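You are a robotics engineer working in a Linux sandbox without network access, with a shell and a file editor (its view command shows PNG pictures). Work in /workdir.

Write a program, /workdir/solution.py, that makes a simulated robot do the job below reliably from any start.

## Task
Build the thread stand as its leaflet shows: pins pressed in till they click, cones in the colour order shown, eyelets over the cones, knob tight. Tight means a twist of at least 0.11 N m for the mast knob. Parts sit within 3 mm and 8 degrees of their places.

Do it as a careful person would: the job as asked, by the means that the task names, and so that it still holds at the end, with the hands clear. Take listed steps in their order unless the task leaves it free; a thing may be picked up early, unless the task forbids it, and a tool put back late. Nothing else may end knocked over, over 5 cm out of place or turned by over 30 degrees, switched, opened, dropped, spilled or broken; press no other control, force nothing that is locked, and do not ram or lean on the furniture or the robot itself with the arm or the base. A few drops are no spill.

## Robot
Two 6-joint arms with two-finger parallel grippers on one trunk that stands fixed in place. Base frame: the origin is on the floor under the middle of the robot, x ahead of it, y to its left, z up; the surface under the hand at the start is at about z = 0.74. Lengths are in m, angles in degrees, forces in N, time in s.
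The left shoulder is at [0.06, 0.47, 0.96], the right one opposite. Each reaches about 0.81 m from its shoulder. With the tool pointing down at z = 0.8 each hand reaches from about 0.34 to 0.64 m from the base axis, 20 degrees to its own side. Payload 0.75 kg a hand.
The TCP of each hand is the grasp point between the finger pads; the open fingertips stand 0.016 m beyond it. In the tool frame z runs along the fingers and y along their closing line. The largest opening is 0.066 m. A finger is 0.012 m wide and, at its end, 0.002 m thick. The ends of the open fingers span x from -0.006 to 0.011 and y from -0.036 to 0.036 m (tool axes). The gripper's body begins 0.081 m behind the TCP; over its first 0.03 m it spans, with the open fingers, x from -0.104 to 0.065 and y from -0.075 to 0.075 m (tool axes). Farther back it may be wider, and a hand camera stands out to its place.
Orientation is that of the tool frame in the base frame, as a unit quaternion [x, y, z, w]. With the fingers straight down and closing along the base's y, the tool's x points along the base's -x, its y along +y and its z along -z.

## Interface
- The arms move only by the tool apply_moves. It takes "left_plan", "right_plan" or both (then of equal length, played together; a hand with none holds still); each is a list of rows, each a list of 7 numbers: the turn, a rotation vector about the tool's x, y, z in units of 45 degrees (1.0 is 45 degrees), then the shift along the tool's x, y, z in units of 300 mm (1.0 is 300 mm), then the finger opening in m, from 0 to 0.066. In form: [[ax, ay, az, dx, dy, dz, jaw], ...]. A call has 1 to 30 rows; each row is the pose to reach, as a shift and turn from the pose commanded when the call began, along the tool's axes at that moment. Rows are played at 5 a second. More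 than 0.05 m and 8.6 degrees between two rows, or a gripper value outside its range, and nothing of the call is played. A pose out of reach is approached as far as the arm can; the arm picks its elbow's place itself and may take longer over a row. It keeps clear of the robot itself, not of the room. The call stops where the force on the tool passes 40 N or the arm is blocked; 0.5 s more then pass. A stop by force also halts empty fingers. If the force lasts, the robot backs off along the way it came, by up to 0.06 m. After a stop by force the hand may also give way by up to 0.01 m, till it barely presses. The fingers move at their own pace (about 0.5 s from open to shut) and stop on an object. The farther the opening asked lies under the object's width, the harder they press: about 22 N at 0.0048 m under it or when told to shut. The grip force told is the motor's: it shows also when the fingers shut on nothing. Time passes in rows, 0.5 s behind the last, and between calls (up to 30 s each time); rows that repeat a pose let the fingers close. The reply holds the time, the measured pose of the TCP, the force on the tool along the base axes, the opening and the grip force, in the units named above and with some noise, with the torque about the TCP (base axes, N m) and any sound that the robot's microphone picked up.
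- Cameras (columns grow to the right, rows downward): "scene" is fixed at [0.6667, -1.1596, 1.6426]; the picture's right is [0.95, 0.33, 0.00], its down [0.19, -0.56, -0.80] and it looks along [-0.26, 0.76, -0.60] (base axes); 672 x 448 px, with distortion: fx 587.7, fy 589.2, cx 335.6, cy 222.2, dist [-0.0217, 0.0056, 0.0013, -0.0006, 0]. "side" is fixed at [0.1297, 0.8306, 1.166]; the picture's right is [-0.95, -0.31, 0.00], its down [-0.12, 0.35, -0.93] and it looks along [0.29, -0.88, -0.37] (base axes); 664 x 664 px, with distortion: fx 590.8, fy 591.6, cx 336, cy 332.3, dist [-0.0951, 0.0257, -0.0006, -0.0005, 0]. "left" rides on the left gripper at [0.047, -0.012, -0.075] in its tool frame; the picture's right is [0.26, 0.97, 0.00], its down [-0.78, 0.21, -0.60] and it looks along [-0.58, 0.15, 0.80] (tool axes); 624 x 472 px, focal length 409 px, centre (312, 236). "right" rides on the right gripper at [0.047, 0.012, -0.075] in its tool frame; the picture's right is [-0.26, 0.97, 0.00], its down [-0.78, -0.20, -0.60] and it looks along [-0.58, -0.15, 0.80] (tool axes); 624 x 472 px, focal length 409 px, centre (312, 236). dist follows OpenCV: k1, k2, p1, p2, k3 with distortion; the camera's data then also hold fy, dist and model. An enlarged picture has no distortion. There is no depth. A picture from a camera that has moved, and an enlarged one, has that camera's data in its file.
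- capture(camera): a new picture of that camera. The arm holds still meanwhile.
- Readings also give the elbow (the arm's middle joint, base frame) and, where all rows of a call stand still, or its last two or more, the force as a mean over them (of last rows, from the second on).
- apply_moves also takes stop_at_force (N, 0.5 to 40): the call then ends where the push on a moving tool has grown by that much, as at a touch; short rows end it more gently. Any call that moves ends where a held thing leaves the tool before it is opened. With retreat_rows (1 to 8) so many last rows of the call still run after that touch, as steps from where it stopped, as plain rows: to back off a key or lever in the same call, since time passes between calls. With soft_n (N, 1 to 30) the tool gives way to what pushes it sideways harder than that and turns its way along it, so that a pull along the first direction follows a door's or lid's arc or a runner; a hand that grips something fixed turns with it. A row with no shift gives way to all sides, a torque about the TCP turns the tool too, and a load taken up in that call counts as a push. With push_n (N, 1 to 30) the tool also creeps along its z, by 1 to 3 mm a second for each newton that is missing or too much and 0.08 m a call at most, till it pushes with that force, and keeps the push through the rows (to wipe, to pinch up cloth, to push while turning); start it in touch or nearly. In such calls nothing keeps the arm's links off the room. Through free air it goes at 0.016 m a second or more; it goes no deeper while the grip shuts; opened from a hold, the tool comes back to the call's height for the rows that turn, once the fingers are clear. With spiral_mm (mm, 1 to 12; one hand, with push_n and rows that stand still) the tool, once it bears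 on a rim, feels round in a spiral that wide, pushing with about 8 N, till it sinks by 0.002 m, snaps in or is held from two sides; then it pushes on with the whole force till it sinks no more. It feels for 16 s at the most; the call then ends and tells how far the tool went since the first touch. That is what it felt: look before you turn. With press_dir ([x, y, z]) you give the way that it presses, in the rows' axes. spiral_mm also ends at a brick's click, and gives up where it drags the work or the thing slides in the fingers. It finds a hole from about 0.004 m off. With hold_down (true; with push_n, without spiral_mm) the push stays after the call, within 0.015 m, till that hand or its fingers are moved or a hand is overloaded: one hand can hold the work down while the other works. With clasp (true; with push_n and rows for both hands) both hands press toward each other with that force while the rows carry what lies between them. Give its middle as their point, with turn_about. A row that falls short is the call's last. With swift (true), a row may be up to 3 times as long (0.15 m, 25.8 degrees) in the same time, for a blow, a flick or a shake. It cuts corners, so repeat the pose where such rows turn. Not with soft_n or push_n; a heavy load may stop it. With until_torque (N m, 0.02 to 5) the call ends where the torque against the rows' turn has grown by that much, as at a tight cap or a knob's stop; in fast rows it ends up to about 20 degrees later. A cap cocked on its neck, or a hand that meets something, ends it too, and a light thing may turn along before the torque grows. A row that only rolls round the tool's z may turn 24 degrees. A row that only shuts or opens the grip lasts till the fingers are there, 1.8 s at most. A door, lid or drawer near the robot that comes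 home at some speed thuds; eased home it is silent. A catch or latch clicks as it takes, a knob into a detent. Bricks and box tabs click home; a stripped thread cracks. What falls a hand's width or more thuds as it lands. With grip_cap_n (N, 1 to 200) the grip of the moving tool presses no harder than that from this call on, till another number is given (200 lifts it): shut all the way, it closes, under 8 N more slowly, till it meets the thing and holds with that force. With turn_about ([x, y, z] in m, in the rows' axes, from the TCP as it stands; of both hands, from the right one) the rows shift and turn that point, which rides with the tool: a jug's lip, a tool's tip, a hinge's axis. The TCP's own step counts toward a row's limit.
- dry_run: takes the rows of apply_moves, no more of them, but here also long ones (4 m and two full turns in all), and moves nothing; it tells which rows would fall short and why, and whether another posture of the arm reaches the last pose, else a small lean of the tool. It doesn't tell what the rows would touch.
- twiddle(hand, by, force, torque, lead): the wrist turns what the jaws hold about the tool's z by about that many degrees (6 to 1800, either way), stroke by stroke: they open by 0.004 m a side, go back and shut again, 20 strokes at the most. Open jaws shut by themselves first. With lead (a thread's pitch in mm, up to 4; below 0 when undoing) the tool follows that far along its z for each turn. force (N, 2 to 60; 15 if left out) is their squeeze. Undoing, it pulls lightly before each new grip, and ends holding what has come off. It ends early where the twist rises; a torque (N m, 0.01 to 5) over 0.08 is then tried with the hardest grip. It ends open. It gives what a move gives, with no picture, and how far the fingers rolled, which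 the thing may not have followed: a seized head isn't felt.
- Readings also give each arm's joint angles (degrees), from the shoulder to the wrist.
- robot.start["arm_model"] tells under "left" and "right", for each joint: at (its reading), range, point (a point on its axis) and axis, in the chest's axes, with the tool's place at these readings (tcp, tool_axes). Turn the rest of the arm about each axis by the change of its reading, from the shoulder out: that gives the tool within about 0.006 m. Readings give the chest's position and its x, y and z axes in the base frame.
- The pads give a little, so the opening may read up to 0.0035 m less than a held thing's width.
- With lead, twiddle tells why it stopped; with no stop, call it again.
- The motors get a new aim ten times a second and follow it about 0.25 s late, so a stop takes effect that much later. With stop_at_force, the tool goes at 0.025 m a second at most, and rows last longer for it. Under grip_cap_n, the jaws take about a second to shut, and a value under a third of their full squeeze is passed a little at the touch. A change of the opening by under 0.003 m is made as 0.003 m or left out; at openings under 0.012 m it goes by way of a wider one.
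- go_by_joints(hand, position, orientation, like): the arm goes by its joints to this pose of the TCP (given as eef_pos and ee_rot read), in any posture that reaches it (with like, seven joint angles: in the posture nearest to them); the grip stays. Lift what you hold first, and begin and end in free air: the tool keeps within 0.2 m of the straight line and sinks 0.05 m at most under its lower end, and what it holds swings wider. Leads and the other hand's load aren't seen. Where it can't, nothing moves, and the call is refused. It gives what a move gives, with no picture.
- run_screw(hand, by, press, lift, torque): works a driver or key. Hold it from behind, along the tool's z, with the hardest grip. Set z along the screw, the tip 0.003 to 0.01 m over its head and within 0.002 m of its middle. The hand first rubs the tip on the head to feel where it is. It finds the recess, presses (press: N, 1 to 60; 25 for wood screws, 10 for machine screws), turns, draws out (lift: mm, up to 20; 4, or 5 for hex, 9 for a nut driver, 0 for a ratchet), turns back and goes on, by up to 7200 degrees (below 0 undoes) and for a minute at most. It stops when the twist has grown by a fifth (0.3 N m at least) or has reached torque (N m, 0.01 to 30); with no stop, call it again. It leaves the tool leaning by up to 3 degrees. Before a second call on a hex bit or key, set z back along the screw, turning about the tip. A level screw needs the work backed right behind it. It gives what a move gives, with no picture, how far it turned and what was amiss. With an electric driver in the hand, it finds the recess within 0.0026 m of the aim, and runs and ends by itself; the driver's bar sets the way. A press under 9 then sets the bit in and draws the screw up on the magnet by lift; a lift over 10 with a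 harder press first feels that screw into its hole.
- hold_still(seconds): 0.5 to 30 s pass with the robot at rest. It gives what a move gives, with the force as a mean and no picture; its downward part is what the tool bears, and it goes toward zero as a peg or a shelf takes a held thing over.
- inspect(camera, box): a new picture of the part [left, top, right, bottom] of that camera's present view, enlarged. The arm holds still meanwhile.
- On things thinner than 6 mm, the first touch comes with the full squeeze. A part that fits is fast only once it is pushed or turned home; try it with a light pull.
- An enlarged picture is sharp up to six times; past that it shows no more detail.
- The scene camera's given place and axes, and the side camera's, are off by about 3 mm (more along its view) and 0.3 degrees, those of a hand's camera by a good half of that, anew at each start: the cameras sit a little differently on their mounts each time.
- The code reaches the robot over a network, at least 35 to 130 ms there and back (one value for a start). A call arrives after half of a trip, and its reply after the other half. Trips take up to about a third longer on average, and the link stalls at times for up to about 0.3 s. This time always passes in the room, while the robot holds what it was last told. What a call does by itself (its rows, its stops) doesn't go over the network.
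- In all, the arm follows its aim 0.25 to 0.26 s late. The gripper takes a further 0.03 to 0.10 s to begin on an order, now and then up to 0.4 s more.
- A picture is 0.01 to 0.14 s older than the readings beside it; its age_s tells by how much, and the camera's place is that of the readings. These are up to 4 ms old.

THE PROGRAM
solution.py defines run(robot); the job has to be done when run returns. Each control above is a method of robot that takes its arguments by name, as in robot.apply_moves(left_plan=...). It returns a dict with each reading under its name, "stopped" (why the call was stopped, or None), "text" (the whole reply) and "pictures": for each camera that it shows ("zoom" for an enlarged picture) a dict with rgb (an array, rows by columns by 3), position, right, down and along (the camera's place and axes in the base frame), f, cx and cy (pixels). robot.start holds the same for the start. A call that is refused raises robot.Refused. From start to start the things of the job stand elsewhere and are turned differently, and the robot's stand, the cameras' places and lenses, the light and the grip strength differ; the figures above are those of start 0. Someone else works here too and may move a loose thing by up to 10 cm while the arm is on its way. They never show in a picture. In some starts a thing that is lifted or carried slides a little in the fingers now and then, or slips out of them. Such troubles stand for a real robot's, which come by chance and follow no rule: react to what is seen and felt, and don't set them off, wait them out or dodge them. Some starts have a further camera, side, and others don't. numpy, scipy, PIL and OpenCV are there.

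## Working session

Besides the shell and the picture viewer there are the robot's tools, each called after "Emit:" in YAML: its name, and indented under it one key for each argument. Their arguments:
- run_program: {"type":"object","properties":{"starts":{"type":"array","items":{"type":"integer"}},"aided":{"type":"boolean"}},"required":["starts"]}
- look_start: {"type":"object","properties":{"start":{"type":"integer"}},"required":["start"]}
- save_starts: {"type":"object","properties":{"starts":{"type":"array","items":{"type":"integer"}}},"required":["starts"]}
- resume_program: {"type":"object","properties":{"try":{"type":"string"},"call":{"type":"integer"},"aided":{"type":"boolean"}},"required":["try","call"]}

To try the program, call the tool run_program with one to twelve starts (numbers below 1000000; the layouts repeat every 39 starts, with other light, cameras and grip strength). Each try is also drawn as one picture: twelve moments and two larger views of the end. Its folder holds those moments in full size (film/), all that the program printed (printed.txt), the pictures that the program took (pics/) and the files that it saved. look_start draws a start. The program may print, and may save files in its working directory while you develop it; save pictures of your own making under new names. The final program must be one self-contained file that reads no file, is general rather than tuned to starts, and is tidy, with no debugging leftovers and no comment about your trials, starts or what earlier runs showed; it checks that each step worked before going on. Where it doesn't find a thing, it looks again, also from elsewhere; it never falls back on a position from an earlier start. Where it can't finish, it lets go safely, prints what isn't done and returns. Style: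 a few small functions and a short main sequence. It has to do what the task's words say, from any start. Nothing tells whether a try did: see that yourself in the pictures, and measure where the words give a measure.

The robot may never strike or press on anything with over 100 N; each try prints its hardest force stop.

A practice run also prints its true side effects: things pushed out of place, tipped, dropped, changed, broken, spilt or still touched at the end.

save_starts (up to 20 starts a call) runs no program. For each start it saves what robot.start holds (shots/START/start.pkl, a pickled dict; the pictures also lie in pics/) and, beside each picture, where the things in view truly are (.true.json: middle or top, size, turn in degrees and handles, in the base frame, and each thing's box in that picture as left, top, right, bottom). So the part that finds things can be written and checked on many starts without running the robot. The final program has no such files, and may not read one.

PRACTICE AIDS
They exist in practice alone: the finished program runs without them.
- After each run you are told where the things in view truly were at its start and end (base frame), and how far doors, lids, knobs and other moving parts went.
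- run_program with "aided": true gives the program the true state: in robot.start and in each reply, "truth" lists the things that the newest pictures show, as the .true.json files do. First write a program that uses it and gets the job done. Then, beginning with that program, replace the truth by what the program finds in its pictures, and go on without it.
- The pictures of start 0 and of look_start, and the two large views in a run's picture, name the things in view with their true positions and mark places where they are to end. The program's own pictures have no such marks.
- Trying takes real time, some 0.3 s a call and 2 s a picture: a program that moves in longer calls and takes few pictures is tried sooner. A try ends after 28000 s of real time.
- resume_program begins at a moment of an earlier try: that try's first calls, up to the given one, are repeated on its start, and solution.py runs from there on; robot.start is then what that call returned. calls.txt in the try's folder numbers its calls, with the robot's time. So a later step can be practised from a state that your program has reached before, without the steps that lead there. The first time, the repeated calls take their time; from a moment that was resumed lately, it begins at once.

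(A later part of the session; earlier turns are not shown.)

```bash
cd /workdir; ls; wc -l src/*.py; ls runs | tail -30
```

```text
build.py
exp
pics
runs
shots
solution.py
src
src_old1
src_old2
src_old3
src_old4
start0
tools
view
  162 src/a_geometry.py
  140 src/b_shapes.py
  278 src/c_vision.py
  165 src/d_arm.py
   56 src/dev.py
   82 src/e_plan.py
  142 src/f_cell.py
  131 src/g_grasp.py
  218 src/h_handle.py
  142 src/i_job.py
 1516 total
032_start4
033_start4
034_start4
035_start4
036_start4
037_start0
037_start19
037_start2
037_start23
037_start28
037_start3
037_start34
037_start7
038_start0
039_start0
040_start0
041_start0
042_start0
043_start1
043_start11
043_start14
043_start16
043_start20
043_start23
043_start28
043_start36
043_start38
043_start5
043_start8
043_start9
```

```bash
cd /workdir; cat src/a_geometry.py src/b_shapes.py src/c_vision.py
```

```text
"""Builds the thread stand of the leaflet with two arms and their hand cameras."""
from contextlib import suppress
from copy import copy
from functools import cache
from itertools import permutations, product
from types import SimpleNamespace

import cv2
import numpy as np
from numpy.linalg import inv, norm
from scipy.spatial.distance import cdist
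from scipy.spatial.transform import Rotation

DEG, MM = np.pi / 180, 1e-3
X, Y, Z = np.eye(3)
TABLE, OPEN = .74, .066


class Trouble(Exception):
    """A step did not work out."""


# ---------------------------------------------------------------- geometry

def shift(p):
    pose = np.tile(np.eye(4), np.shape(p)[:-1] + (1, 1))
    pose[..., :3, 3] = p
    return pose


def spin(axis, angle):
    i, j = (axis + 1) % 3, (axis + 2) % 3
    pose = np.tile(np.eye(4), np.shape(angle) + (1, 1))
    pose[..., i, i] = pose[..., j, j] = np.cos(angle)
    pose[..., j, i], pose[..., i, j] = np.sin(angle), -np.sin(angle)
    return pose


def twist(v):
    pose = shift(v[:3])
    pose[:3, :3] = cv2.Rodrigues(np.array(v[3:], float))[0]
    return pose


def untwist(pose):
    return np.concatenate([pose[..., :3, 3], Rotation.from_matrix(pose[..., :3, :3]).as_rotvec()], -1)


def carry(pose, points):
    return points @ pose[..., :3, :3].swapaxes(-1, -2) + pose[..., None, :3, 3]


def unit(v):
    return v / np.maximum(norm(v, axis=-1, keepdims=True), 1e-12)


def heading(v):
    return np.arctan2(v[..., 1], v[..., 0])


def wrap(angle):
    return (angle + np.pi) % (2 * np.pi) - np.pi


def pointing(point, azimuth, tilt):
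    """Tool pose at a point, with the fingers leaning from straight down toward an azimuth."""
    return shift(point) @ spin(2, azimuth) @ spin(1, np.pi - tilt)


def slopes(function, x, step=1e-5):
    here = function(x)
    return np.stack([(function(x + step * e) - here) / step for e in np.eye(len(x))], -1)


# -------------------------------------------------------------- kinematics

SHOULDERS = {'left': np.array([.06, .47, .96]), 'right': np.array([.06, -.47, .96])}
UPPER, FORE, HAND = np.array([.05955, 0, .3]), .3, .19974
LINKS = [(2, 0 * Z), (1, 0 * Z), (1, UPPER), (2, FORE * Z), (1, 0 * Z), (2, 0 * Z)]
CRANK = np.arctan2(UPPER[0], UPPER[2])
LOWEST, HIGHEST = np.array([[-150, -98, 33, -165, 10, -165], [150, 69.5, 172, 165, 121, 165]]) * DEG
MASSES = [(1, .79, .75 * UPPER), (2, .32, .106 * Z), (3, .41, -.049 * Z), (4, .115, .047 * Z),
          (5, .74, np.array([-.019, 0, .105]))]


def chain(root, q):
    """Poses of the six joints and of the tool, from the pose of the shoulder."""
    poses = [root]
    for k, (axis, offset) in enumerate(LINKS):
        poses.append(poses[-1] @ shift(offset) @ spin(axis, q[..., k]))
    return poses[1:] + [poses[-1] @ shift(HAND * Z)]


def levers(poses, point):
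    """How fast a point that rides with the tool moves with each joint."""
    return np.stack([np.cross(pose[..., :3, axis], point - pose[..., :3, 3])
                     for pose, (axis, _) in zip(poses, LINKS)], -1)


def weight_torques(q):
    poses, torques = chain(np.eye(4), q), np.zeros(np.shape(q))
    for link, mass, at in MASSES:
        centre = poses[link][..., :3, :3] @ at + poses[link][..., :3, 3]
        for k in range(1, link + 1):
            axis, lever = poses[k][..., :3, LINKS[k][0]], centre - poses[k][..., :3, 3]
            torques[..., k] += 9.81 * mass * (axis[..., 1] * lever[..., 0] - axis[..., 0] * lever[..., 1])
    return torques


def solve(root, tool):
    """Joint angles for tool poses; the elbow comes out straight where they are out of reach."""
    tool = inv(root) @ tool
    wrist = tool[..., :3, 3] - HAND * tool[..., :3, 2]
    waist, upper = heading(wrist), norm(UPPER)
    bend = np.arccos(np.clip(((wrist ** 2).sum(-1) - upper ** 2 - FORE ** 2) / (2 * upper * FORE), -1, 1))
    lean = (np.arctan2(norm(wrist[..., :2], axis=-1), wrist[..., 2])
            - np.arctan2(FORE * np.sin(bend), upper + FORE * np.cos(bend)))
    rest = spin(1, -lean - bend) @ spin(2, -waist) @ tool
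    return np.stack([waist, lean - CRANK, bend + CRANK, heading(rest[..., :, 2]),
                     np.arccos(np.clip(rest[..., 2, 2], -1, 1)), np.arctan2(rest[..., 2, 1], -rest[..., 2, 0])], -1)


def reachable(q):
    return ((q > LOWEST) & (q < HIGHEST)).all(-1)


# ------------------------------------------------------------------ belief

class Belief:
    """One Kalman filter over the arms' reading errors and the poses of all things."""

    def __init__(self):
        self.x, self.cov = np.zeros(0), np.zeros((0, 0))

    def add(self, sigmas):
        slots = len(self.x) + np.arange(len(sigmas))
        self.x, self.cov = np.pad(self.x, (0, len(slots))), np.pad(self.cov, (0, len(slots)))
        self.fade(slots, sigmas)
        return slots

    def fade(self, slots, sigmas, keep=0.):
        """Forgets these values, or all but a share of them."""
        self.x[slots] *= keep
        self.cov[slots] *= keep
        self.cov[:, slots] *= keep
        self.cov[slots, slots] += (1 - keep ** 2) * np.square(sigmas)

    def predict(self, pose_of, slots):
        """A pose that depends on these values, its slopes and its covariance."""
        def varied(values):
            x = self.x.copy()
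            x[slots] = values
            return untwist(inv(pose) @ pose_of(x))
        pose, jacobian = pose_of(self.x), np.zeros((6, len(self.x)))
        jacobian[:, slots] = slopes(varied, self.x[slots])
        return pose, jacobian, jacobian @ self.cov @ jacobian.T + np.diag(np.repeat([.1 * MM, .02 * DEG], 3) ** 2)

    def correct(self, jacobian, before, change, after):
        gain = self.cov @ jacobian.T @ inv(before)
        self.x += gain @ change
        self.cov -= gain @ (before - after) @ gain.T
        self.cov = (self.cov + self.cov.T) / 2


# ------------------------------------------------------------------ shapes
# An edge point is a row of five vectors: its place, its direction, the normals of the two faces that
# meet there, and the way in which the colour changes on leaving the thing (zero where any way will do).

ANY, DARK = np.zeros(3), np.ones(3) / 3
COOL = np.array([1, -.5, -.5])


def edge_rows(*columns):
    return np.stack(np.broadcast_arrays(*columns), -2).reshape(-1, 5, 3)


def around(count, offset=0.):
    angle = (np.arange(count) + offset) * 2 * np.pi / count
    return np.stack([np.cos(angle), np.sin(angle), 0 * angle], -1)


def stroke(a, b, spacing, most=36):
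    count = int(np.clip(norm(b - a, axis=-1).max() / spacing, 2, most))
    return a + np.multiply.outer((np.arange(count) + .5) / count, b - a)


def lathe(profile, tint, at=(0, 0, 0), foot=True):
    """Edges and bulk of a round body, from its (radius, height) pairs in mm, bottom up."""
    (r, z), at = np.array(profile).T * MM, np.array(at) * MM
    faces = np.r_[[[0, -1]], unit(np.c_[np.diff(z), -np.diff(r)]), [[0, 1]]]
    edges = []
    for k in range(not foot, len(r)):
        out = around(int(np.clip(r[k] / (.4 * MM), 14, 56)))
        below, above = (out * a + Z * b for a, b in faces[k:k + 2])
        edges.append(edge_rows(at + out * r[k] + Z * z[k], np.cross(Z, out), below, above, tint))
    for k in range(len(r) - 1):
        a, b = (at + around(60) * r[i] + Z * z[i] for i in (k, k + 1))
        sides = (around(60, half) * faces[k + 1, 0] + Z * faces[k + 1, 1] for half in (-.5, .5))
        edges.append(edge_rows(stroke(a, b, 2.5 * MM), unit(b - a), *sides, tint))
    bulk = [[*(at + Z * (z[k] + z[k + 1]) / 2), 0, 0, (z[k + 1] - z[k]) / 2, max(r[k:k + 2])] for k in range(len(r) - 1)]
    return np.concatenate(edges), bulk, []


def block(low, high, tint, foot=True):
    """Edges and bulk of a box between two corners in mm."""
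    middle, half = (np.add(high, low) * MM / 2, np.subtract(high, low) * MM / 2)
    edges = []
    for k, a, b in product(range(3), (-1, 1), (-1, 1)):
        along, first, second = np.roll(np.eye(3), -k, 0) * [[1], [a], [b]]
        if foot or (first + second)[2] >= 0:
            centre = middle + (first + second) * half
            edges.append(edge_rows(stroke(centre - along * half, centre + along * half, 1.5 * MM, 140), along, first, second, tint))
    return np.concatenate(edges), [[*middle, *half, 0]], []


def hole(at, size, square=False, tint=DARK):
    """The rim of a hole in a top face; its half width and place are in mm."""
    out = around(4 if square else 16)
    along = np.cross(Z, out)
    rim = stroke(out - along, out + along, .3) if square else out
    probes = (at + np.r_[around(6) * (size + 3.5), [0 * Z]]) * MM if tint is DARK else []
    return edge_rows((at + rim * size) * MM, along, Z + out * 1e-3, 0 * Z, tint), [], probes


class Shape:
    """A part's edges, its bulk as rounded boxes, its dark holes and its colour against the table's."""

    def __init__(self, *pieces, paint=(0, 0, 0)):
        self.edges, self.bulk, self.holes = (np.array([row for piece in pieces for row in piece[k]]) for k in range(3))
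        self.span, self.paint = norm(self.edges[:, 0], axis=1).max(), np.array(paint)
        self.round = all(row[6] for row in self.bulk)

    def outline(self, eye):
        """Places, directions, outward directions and tints of the edge points that face an eye."""
        place, along, first, second, tint = self.edges.transpose(1, 0, 2)
        facing = [((eye - place) * face).sum(1) > 0 for face in (first, second)]
        crease = facing[0] & facing[1] & ((first * second).sum(1) < .5)
        keep = (facing[0] != facing[1]) | crease
        outward = np.where(second.any(1)[:, None], first + second, first * [1, 1, 0])
        return place[keep], along[keep], unit(outward[keep]), (tint * ~crease[:, None])[keep]

    def distance(self, points):
        gap = np.abs(points[..., None, :] - self.bulk[:, :3]) - self.bulk[:, 3:6]
        side = norm(np.maximum(gap[..., :2], 0), axis=-1) + np.minimum(gap[..., :2].max(-1), 0) - self.bulk[:, 6]
        return (np.hypot(np.maximum(side, 0), np.maximum(gap[..., 2], 0))
                + np.minimum(np.maximum(side, gap[..., 2]), 0)).min(-1)

    def hides(self, eye, points):
        """Whether the bulk lies between an eye and each point."""
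        half = self.bulk[:, 3:6] + .9 * self.bulk[:, 6:] * (X + Y) - .5 * MM
        rays = (eye - points)[:, None] + 1e-9
        middle, reach = (self.bulk[:, :3] - points[:, None]) / rays, np.abs(half / rays)
        return (np.maximum((middle - reach).max(-1), .01) < np.minimum((middle + reach).min(-1), 1)).any(-1)


def cone(paint):
    return Shape(lathe([(24.8, 4), (27.8, 16), (21.5, 96), (13, 104)], ANY, foot=False),
                 lathe([(11.5, 104), (11.3, 110)], ANY, foot=False), hole((0, 0, 110), 8.8), paint=paint)


ROW = (129, 43, -43, -129)
HOLES = [np.array([0, y, 22]) for y in ROW]
SOCKET, PEG = np.array([60, 0, 22]), np.array([60, -129, 22])
BASE = Shape(block((-42, -170, 0), (78, 170, 22), COOL, foot=False), hole(SOCKET, 6.1, square=True),
             *(hole(at, 4.1) for at in HOLES), lathe([(2.5, 0), (2.5, 18)], ANY, PEG, foot=False), paint=(.04, -.12, -.06))
RACK = Shape(block((-35, -122, 0), (35, 122, 33.5), -COOL, foot=False), paint=(-.2, .27, .27))
PIN = Shape(lathe([(2.5, 0), (4, 1.5), (4, 101.5), (2.5, 103)], ANY))
PAD = Shape(lathe([(28.8, 0), (28.85, 7.2), (28, 8)], DARK), hole((0, 0, 8), 5.5, tint=ANY), paint=(-.95, -.03, -.12))
HOLDER = Shape(lathe([(20.85, 0), (21.35, 5.5), (17.7, 33), (15.1, 36.9)], COOL), hole((0, 0, 36.9), 4.5), paint=(-.24, -.69, -.27))
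BOBBIN = Shape(lathe([(10.5, 0), (10.5, 9)], ANY), hole((0, 0, 9), 3.1), paint=(-.18, -.02, -.08))
MAST = Shape(block((-6, -6, 0), (6, 6, 199), ANY), block((-4, -4, 199), (4, 4, 211), ANY, foot=False),
             lathe([(3, 211), (3, 222.8), (1.8, 224)], ANY, foot=False))
CONES = {'pink': cone((.08, .38, -.2)), 'red': cone((-.56, 1.23, -.16)), 'purple': cone((-.32, .33, -.69)),
         'cream': cone((.22, .02, .05))}
BAR = Shape(block((-9, -140, 0), (9, 140, 12), -DARK, foot=False), hole((0, 0, 12), 4.3, square=True),
            *(block((-53, y - 4, 0), (-9, y + 4, 4.4), -DARK, foot=False) for y in ROW),
            *(lathe([(6.7, 0), (6.7, 4.8)], -COOL, (-60, y, 0)) for y in ROW), paint=(.26, -.02, -.065))
KNOB = Shape(lathe([(12.1, 3.2), (12.1, 13.6)], DARK), hole((0, 0, 13.8), 3.2, tint=ANY), paint=(-.85, -.04, -.1))
LEAFLET = Shape((block((0, -210, 0), (.1, 210, 297), ANY)[0], block((0, -210, 0), (90, 210, 297), ANY)[1], []))
PLATFORM = Shape(block((-400, -900, 0), (158, 900, 842), ANY))
UNSEEN = Shape(block((450, -700, 0), (850, 700, 250), ANY), block((200, -700, 0), (850, 700, 120), ANY))
SURROUNDINGS = Shape(block((370, -900, 0), (600, 900, 255), ANY), block((-250, 580, 0), (400, 900, 130), ANY),
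                     block((80, 580, 0), (400, 900, 280), ANY))

# A finger's corners from the tip to the root, and its carriage; y counts from half the opening.
FINGER = np.array([[-1.3, .6, 16], [8.6, .6, 16], [8.6, 2.1, 16], [-1.3, 2.1, 16],
                   [-21.4, 5.7, -41.4], [19.3, 5.7, -41.4], [19.3, 30.2, -41.4], [-21.4, 30.2, -41.4]]) * MM
FINGERTIP, FINGER_PAD = np.array([[5.5, 0, 15], [3, 0, 5]]) * MM
CARRIAGE = np.array(list(product((-24, 22), (4, 50), (-48, -70)))) * MM


def open_fingers():
    """The edges of the open fingers as their own camera sees them."""
    pieces = []
    for side, (first, second, share) in product((-1, 1), [(0, 1, 1), (0, 4, .6), (2, 6, .4)]):
        corners = (FINGER + Y * OPEN / 2) * [1, side, 1]
        a, b = corners[first], corners[first] + share * (corners[second] - corners[first])
        eye = unit([.047, 0, -.075] - a)
        out = np.cross(eye, unit(b - a))
        out *= np.sign(out @ (a - corners.mean(0)))
        pieces.append((edge_rows(stroke(a, b, MM), unit(b - a), .1 * out + eye, .1 * out - eye, DARK), [], []))
    return Shape(*pieces)


# ------------------------------------------------------------------ vision

TONES = np.array([[1, 3, 0], [1, -3, 3], [1, 0, -3]], np.float32) / 3
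SIZE_ERROR = .25 * MM


def camera_pose(picture):
    pose = shift(picture['position'])
    pose[:3, :3] = Rotation.from_matrix(np.transpose([picture[k] for k in ('right', 'down', 'along')])).as_matrix()
    return pose


class Thing:
    """A part whose pose is estimated: in the room, on another thing or in a hand."""

    def __init__(self, cell, name, shape):
        self.cell, self.belief, self.name, self.shape = cell, cell.belief, name, shape
        self.slots, self.origin, self.parent = cell.belief.add(np.zeros(6)), shift(-Z), None
        self.seat, self.placed = None, False
        cell.things.append(self)

    def suppose(self, pose, sigmas, parent=None):
        """Starts afresh from a pose that may be off by so many mm and degrees along its parent's axes."""
        self.origin, self.parent = (inv(parent.pose()) @ pose if parent else pose), parent
        self.belief.fade(self.slots, np.repeat([MM, DEG], 3) * sigmas)

    def loosen(self, sigmas):
        """Allows for a move by so many mm and degrees since the thing was last seen."""
        self.belief.cov[self.slots, self.slots] += (np.repeat([MM, DEG], 3) * sigmas) ** 2

    @property
    def known(self):
        return self.origin[2, 3] > -1

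    @property
    def squash(self):
        """The share of its width that a felt pad keeps between the fingers."""
        return min((self.parent.gap + .4 * MM) / .0574, 1) if self.shape is PAD and isinstance(self.parent, Arm) else 1

    def ancestry(self):
        """The places in the belief on which the pose depends."""
        return np.r_[self.slots, self.parent.ancestry()] if self.parent else self.slots

    def local(self, x=None):
        pivot = FINGERTIP if isinstance(self.parent, Arm) else self.origin[:3, 3]
        return shift(pivot) @ twist((self.belief.x if x is None else x)[self.slots]) @ shift(-pivot) @ self.origin

    def pose(self, x=None):
        return self.parent.pose(x) @ self.local(x) if self.parent else self.local(x)

    def point(self, at=(0, 0, 0)):
        return carry(self.pose(), np.array([at]) * MM)[0]


class View:
    """A picture of a hand camera."""

    def __init__(self, arm, picture):
        self.arm, self.rgb = arm, picture['rgb']
        self.image = cv2.GaussianBlur(self.rgb.astype(np.float32), (0, 0), .8)
        self.f, self.centre = picture['f'], np.array([picture['cx'], picture['cy']]) - .5
        self.size = np.array(self.rgb.shape[1::-1])
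        self.q, self.gap = solve(arm.read_root, camera_pose(picture) @ inv(arm.read_mount)), arm.gap
        self.other_hand = body(arm.other, arm.other.joints(), arm.other.gap, loaded=False)
        self.mask_fingers()

    def mask_fingers(self):
        self.clear = np.ones(self.rgb.shape[:2], np.uint8)
        for side, part in product((-1, 1), (FINGER, CARRIAGE)):
            corners = self.pixels(carry(inv(self.arm.mount()), (part + Y * self.gap / 2) * [1, side, 1]))
            cv2.fillConvexPoly(self.clear, cv2.convexHull(np.clip(corners, -2e4, 2e4).astype(np.int32)), 0)
        self.clear = cv2.erode(self.clear, np.ones((3, 3), np.uint8), iterations=int(self.f / 100))

    def camera(self, x=None):
        return self.arm.pose(x, self.q) @ self.arm.mount(x)

    def pixels(self, points):
        return points[..., :2] / np.maximum(points[..., 2:], 2 * MM) * self.f + self.centre

    def enlarged(self, point, half):
        """A new picture of the part that reaches so far round a point."""
        at = carry(inv(self.camera()), point[None])[0]
        size = self.size * np.clip(2 * half * self.f / abs(at[2]) / self.size[1], 1 / 6, .99)
        corner = np.clip(self.pixels(at) - size / 2, 0, self.size - size - .01)
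        return self.arm.snap([*corner, *(corner + size)])

    def sample(self, image, uv):
        flat = uv.astype(np.float32).reshape(-1, max(uv.shape[-2], 1), 2)
        values = cv2.remap(image, flat, None, cv2.INTER_LINEAR) if flat.size else np.zeros(0)
        return values.reshape(uv.shape[:-1] + image.shape[2:])

    def tones(self, uv):
        """Lightness and two hues at these pixels, against those of the table."""
        return np.log(self.sample(self.image, uv) + 6) @ TONES - self.arm.table_tone

    def on_level(self, z):
        """A grid of the picture's clear pixels, and where their rays meet a level."""
        camera, uv = self.camera(), np.argwhere(self.clear[::4, ::4])[:, ::-1] * 4
        rays = (uv - self.centre) / self.f @ camera[:3, :2].T + camera[:3, 2]
        return uv, camera[:3, 3] + rays * (z - camera[2, 3]) / np.minimum(rays[:, 2:], -.01)

    def shows(self, points, but=()):
        """Which points, in the camera's frame, are in the picture with nothing known before them."""
        uv, camera = self.pixels(points), self.camera()
        seen = (self.sample(self.clear, uv) > 0) & ((uv > 3) & (uv < self.size - 4)).all(1)
        seen[seen] = in_sight(self.arm.cell, camera[:3, 3], carry(camera, points[seen]), self.other_hand, but)
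        return seen

    def edges(self, thing, pose):
        """A thing's edge points in view: in its own frame, in pixels, their normals and their tints."""
        place, along, outward, tint = thing.shape.outline(inv(pose)[:3, 3])
        place = place * [1, thing.squash, 1]
        uv, ahead, outside = (self.pixels(carry(pose, place + 1e-4 * step)) for step in (0, along, outward))
        normal = unit(ahead - uv) @ [[0, 1], [-1, 0]]
        normal *= np.sign(((outside - uv) * normal).sum(1))[:, None]
        seen = np.flatnonzero(((uv > 0) & (uv < self.size)).all(1))
        seen = seen[::len(seen) // 300 + 1]
        seen = seen[self.shows(carry(pose, place[seen]), [thing])]
        return place[seen], uv[seen], normal[seen], tint[seen]


def in_sight(cell, eye, points, balls, but=()):
    """Which points an eye sees past some balls and the known things."""
    rays, centres = unit(points - eye), balls[0] - eye
    along = np.clip(rays @ centres.T, 0, norm(points - eye, axis=1)[:, None])
    seen = ((centres ** 2).sum(1) - 2 * along * (rays @ centres.T) + along ** 2 > (1.15 * balls[1]) ** 2).all(1)
    for thing in cell.parts:
        if thing not in but and thing.known and seen.any():
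            back = inv(thing.pose())
            seen[seen] = ~thing.shape.hides(carry(back, eye[None])[0], carry(back, points[seen]))
    return seen


def contrast(change, tint):
    return np.where(tint.any(-1), (change * tint).sum(-1), norm(change, axis=-1) / 3 ** .5)


def rough_fit(view, thing, pose, root):
    """Tries poses over the likely range; returns the best, in standard deviations, and the step in pixels."""
    place, uv, normal, tint = (a[::len(a) // 150 + 1] for a in view.edges(thing, pose))
    moves = slopes(lambda w: view.pixels(carry(pose @ twist(root @ w), place)), np.zeros(6))
    _, spans, ways = np.linalg.svd((moves * normal[..., None]).sum(1), full_matrices=False)
    spans = 3.5 * spans[:4] / np.sqrt(len(uv) / 2)
    step = next(s for s in 1.5 * 1.15 ** np.arange(60) if np.prod(2 * np.round(spans / s) + 1) < 12000)
    trials = np.array(list(product(*(np.arange(-round(s / step), round(s / step) + 1) * step * 3.5 / s for s in spans))))
    trials = trials[norm(trials, axis=1) < 4] @ ways[:4]
    image = cv2.GaussianBlur(view.image, (0, 0), .45 * step)
    at = uv + (moves @ trials.T).transpose(2, 0, 1)
    strength = contrast(view.sample(image, at + .8 * step * normal) - view.sample(image, at - .8 * step * normal), tint)
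    score = (np.tanh(strength / 12) * view.sample(view.clear, at)).mean(1) - .004 * (trials ** 2).sum(1)
    return trials[score.argmax()], step


def nearest_edges(view, uv, normal, tint, reach):
    """For each point, how far along its normal the picture's edge lies, and how sure that is."""
    steps = np.arange(-reach - 1, reach + 2)[:, None]
    profile = sum(view.sample(view.image, (uv + k * normal @ [[0, 1], [-1, 0]])[:, None] + steps * normal[:, None])
                  for k in (-1, 0, 1)) / 3
    strength = contrast((profile[:, 2:] - profile[:, :-2]) / 2, tint[:, None])
    best = np.clip((strength * np.exp(-.7 * (steps[1:-1, 0] / reach) ** 2)).argmax(1), 1, 2 * reach - 1)
    a, b, c = (strength[np.arange(len(uv)), best + k] for k in (-1, 0, 1))
    offset = best - reach + np.clip((a - c) / 2 / np.minimum(a - 2 * b + c, -1e-6), -1, 1)
    return offset, np.clip((b - 1) / 3, 0, 1) * (b >= np.maximum(a, c))


def align(view, thing, pose, spread):
    """Fits a thing to a picture: the change of its pose, its new covariance and the share of edges met."""
    root = np.linalg.cholesky(spread)
    if len(view.edges(thing, pose)[0]) < 12:
        return None, None, 0
    w, step = rough_fit(view, thing, pose, root)
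    slack = np.hypot(.5, .12 * MM * view.f / norm(pose[:3, 3]))
    for reach in np.ceil(np.geomspace(max(2.5 * step, 4 * slack), 4 * slack, 5)).astype(int):
        place, uv, normal, tint = view.edges(thing, pose @ twist(root @ w))
        if len(uv) < 12:
            return None, None, 0
        miss, sure = nearest_edges(view, uv, normal, tint, reach)
        rates = slopes(lambda v: (view.pixels(carry(pose @ twist(root @ v), place)) * normal).sum(1), w)
        for scale in (1, .5, .3):
            weight = sure / (1 + (miss / (scale * reach)) ** 2) ** 2 / slack ** 2 * min(1, 60 / len(uv))
            certainty = rates.T @ (rates * weight[:, None]) + np.eye(6)
            change = np.linalg.solve(certainty, rates.T @ (weight * miss) - w)
            w, miss = w + change, miss - rates @ change
    met = sure * (np.abs(miss) < 3 * slack)
    TRACE(view, uv + normal * (rates @ change)[:, None], met, w)  # dev
    return root @ w, root @ inv(certainty) @ root.T, met.mean() * (norm(w) < 6)


def measure(view, thing, least=.45):
    """Corrects the belief by how a thing shows in a picture; gives the share of its edges met, if enough."""
    slots = np.union1d(view.arm.ancestry(), thing.ancestry())
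    pose, jacobian, spread = thing.belief.predict(lambda x: inv(view.camera(x)) @ thing.pose(x), slots)
    zoom = np.r_[inv(pose)[:3, 3], 0 * Z] * SIZE_ERROR / thing.shape.span
    spread += np.outer(zoom, zoom)
    change, after, share = align(view, thing, pose, spread)
    NOTE(thing, share, change, after, least)  # dev
    if share >= least:
        thing.belief.correct(jacobian, spread, change, after)
    return share * (share >= least)


def calibrate(arm, views):
    """Finds how a camera sits on its hand, from where it shows the open fingers, and how it shows the table."""
    view, fingers = copy(views[0]), SimpleNamespace(shape=open_fingers(), squash=1)
    view.image, view.shows = np.max([v.image for v in views], 0), lambda points, _: points[:, 2] > 0
    view.clear = np.ones_like(view.clear)
    pose, jacobian, spread = arm.belief.predict(lambda x: inv(arm.mount(x)), arm.mount_slots)
    change, after, share = align(view, fingers, pose, spread)
    fingers.name = 'fingers'; NOTE(fingers, share, change, after, .6)  # dev
    if share > .6:
        arm.belief.correct(jacobian, spread, change, after + np.diag(np.repeat([.4 * MM, .1 * DEG], 3) ** 2))
    tones = []
    for view in views:
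        view.mask_fingers()
        uv, spots = view.on_level(TABLE)
        tones.append(view.tones(uv)[(np.abs(spots[:, :2] - [.44, 0]) < [.15, .55]).all(1)])
    arm.table_tone = np.median(np.concatenate(tones), 0)


def probes(shape, rest, random):
    """Points inside a resting thing, on the table around it and in its holes."""
    cloud = random.uniform(-1, 1, (60000, 3)) * (shape.span + .02)
    inside = carry(rest, cloud[shape.distance(cloud) < -2 * MM])
    cloud *= X + Y
    gap = np.min([shape.distance(carry(inv(rest), cloud + Z * z)) for z in (4 * MM, 20 * MM)], 0)
    holes = carry(rest, shape.holes) if len(shape.holes) == 7 and rest[2, 2] > .9 else np.zeros((0, 3))
    return np.r_[inside[:24], cloud[np.argsort(np.abs(gap - 5 * MM - .1 * shape.span))[:21]], holes]


def likeness(view, shape, points, spots):
    """How well a picture bears out that a thing rests at each spot (x, y, turn), and how much of it it would show."""
    back, marks = inv(view.camera()), np.zeros((2, len(spots)))
    places = spots * (X + Y) + TABLE * Z
    near = view.sample(view.clear, view.pixels(carry(back, places[:, None] + shape.span * around(5)))).any(1)
    near |= view.sample(view.clear, view.pixels(carry(back, places + points[-1, 2] * Z))) > 0
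    if near.any():
        poses = (back @ shift(places[near]) @ spin(2, spots[near, 2])).astype(np.float32)
        uv = view.pixels(carry(poses, points.astype(np.float32)))
        seen, found = view.sample(view.clear, uv), view.tones(uv)
        lights = np.sort(np.where(seen[:, 24:45], found[:, 24:45, 0], 9), 1)
        found[..., 0] -= lights[np.arange(len(uv)), seen[:, 24:45].sum(1) // 2, None]
        body = np.exp(-(((found[:, :24] - shape.paint) / ([.35, .08, .08] + .25 * np.abs(shape.paint))) ** 2).sum(-1))
        ring = np.exp(-((found[:, 24:45] / [.35, .07, .07]) ** 2).sum(-1))
        hole = np.clip(1.5 * (np.sort(found[:, 45:-1, 0])[:, 1] - found[:, -1, 0]), .15, 1) if len(points) > 45 else 1
        shown = seen[:, :24].mean(1) * np.sqrt(seen[:, 24:45].mean(1)) * seen[:, 45:].all(1)
        marks[:, near] = (body * seen[:, :24]).mean(1) * np.sqrt((ring * seen[:, 24:45]).mean(1)) * hole * (shown > 0), shown
    return marks


def sightings(cell, views, shape, rest, middle, reach):
    """Poses, likeliest first, at which a thing of this shape may rest within reach of a point of the table."""
    def score(spots):
        borne_out, shown = sum(likeness(view, shape, points, spots) for view in views)
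        return borne_out / (shown + .5)

    points, pool = probes(shape, rest, cell.random), np.zeros((1, 3))
    for view in views:
        spots = view.on_level(TABLE + points[-1, 2])[1]
        spots[:, 2] = cell.random.uniform(-np.pi, np.pi, len(spots))
        spots = np.r_[spots[(np.abs(spots[:, :2] - middle[:2]) < reach).all(1)], pool[:1]]
        pool = np.r_[pool, spots[np.argsort(-likeness(view, shape, points, spots)[0])[:200]]]
    spots = apart(pool, score(pool), .1 * shape.span + 2 * MM)[:80]
    for size in np.geomspace(.15 * shape.span, MM, 8):
        steps = cell.random.normal(0, size, (12, len(spots), 3)) * [1, 1, 1 / shape.span]
        trials = spots + steps * (np.arange(12) > 0)[:, None, None]
        scores = score(trials.reshape(-1, 3)).reshape(12, -1)
        spots = trials[scores.argmax(0), np.arange(len(spots))]
    spots = apart(spots, scores.max(0), .02)
    SIGHT(np.c_[score(spots), spots] if len(spots) else [])  # dev
    return [shift([x, y, TABLE]) @ spin(2, turn) @ rest for x, y, turn in spots]


def apart(spots, scores, distance):
    """The spots that score, best first, without those near a better one."""
    spots = spots[np.argsort(-scores)[:(scores > .03).sum()]]
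    return spots[~np.tril(cdist(spots[:, :2], spots[:, :2]) < distance, -1).any(1)]
```

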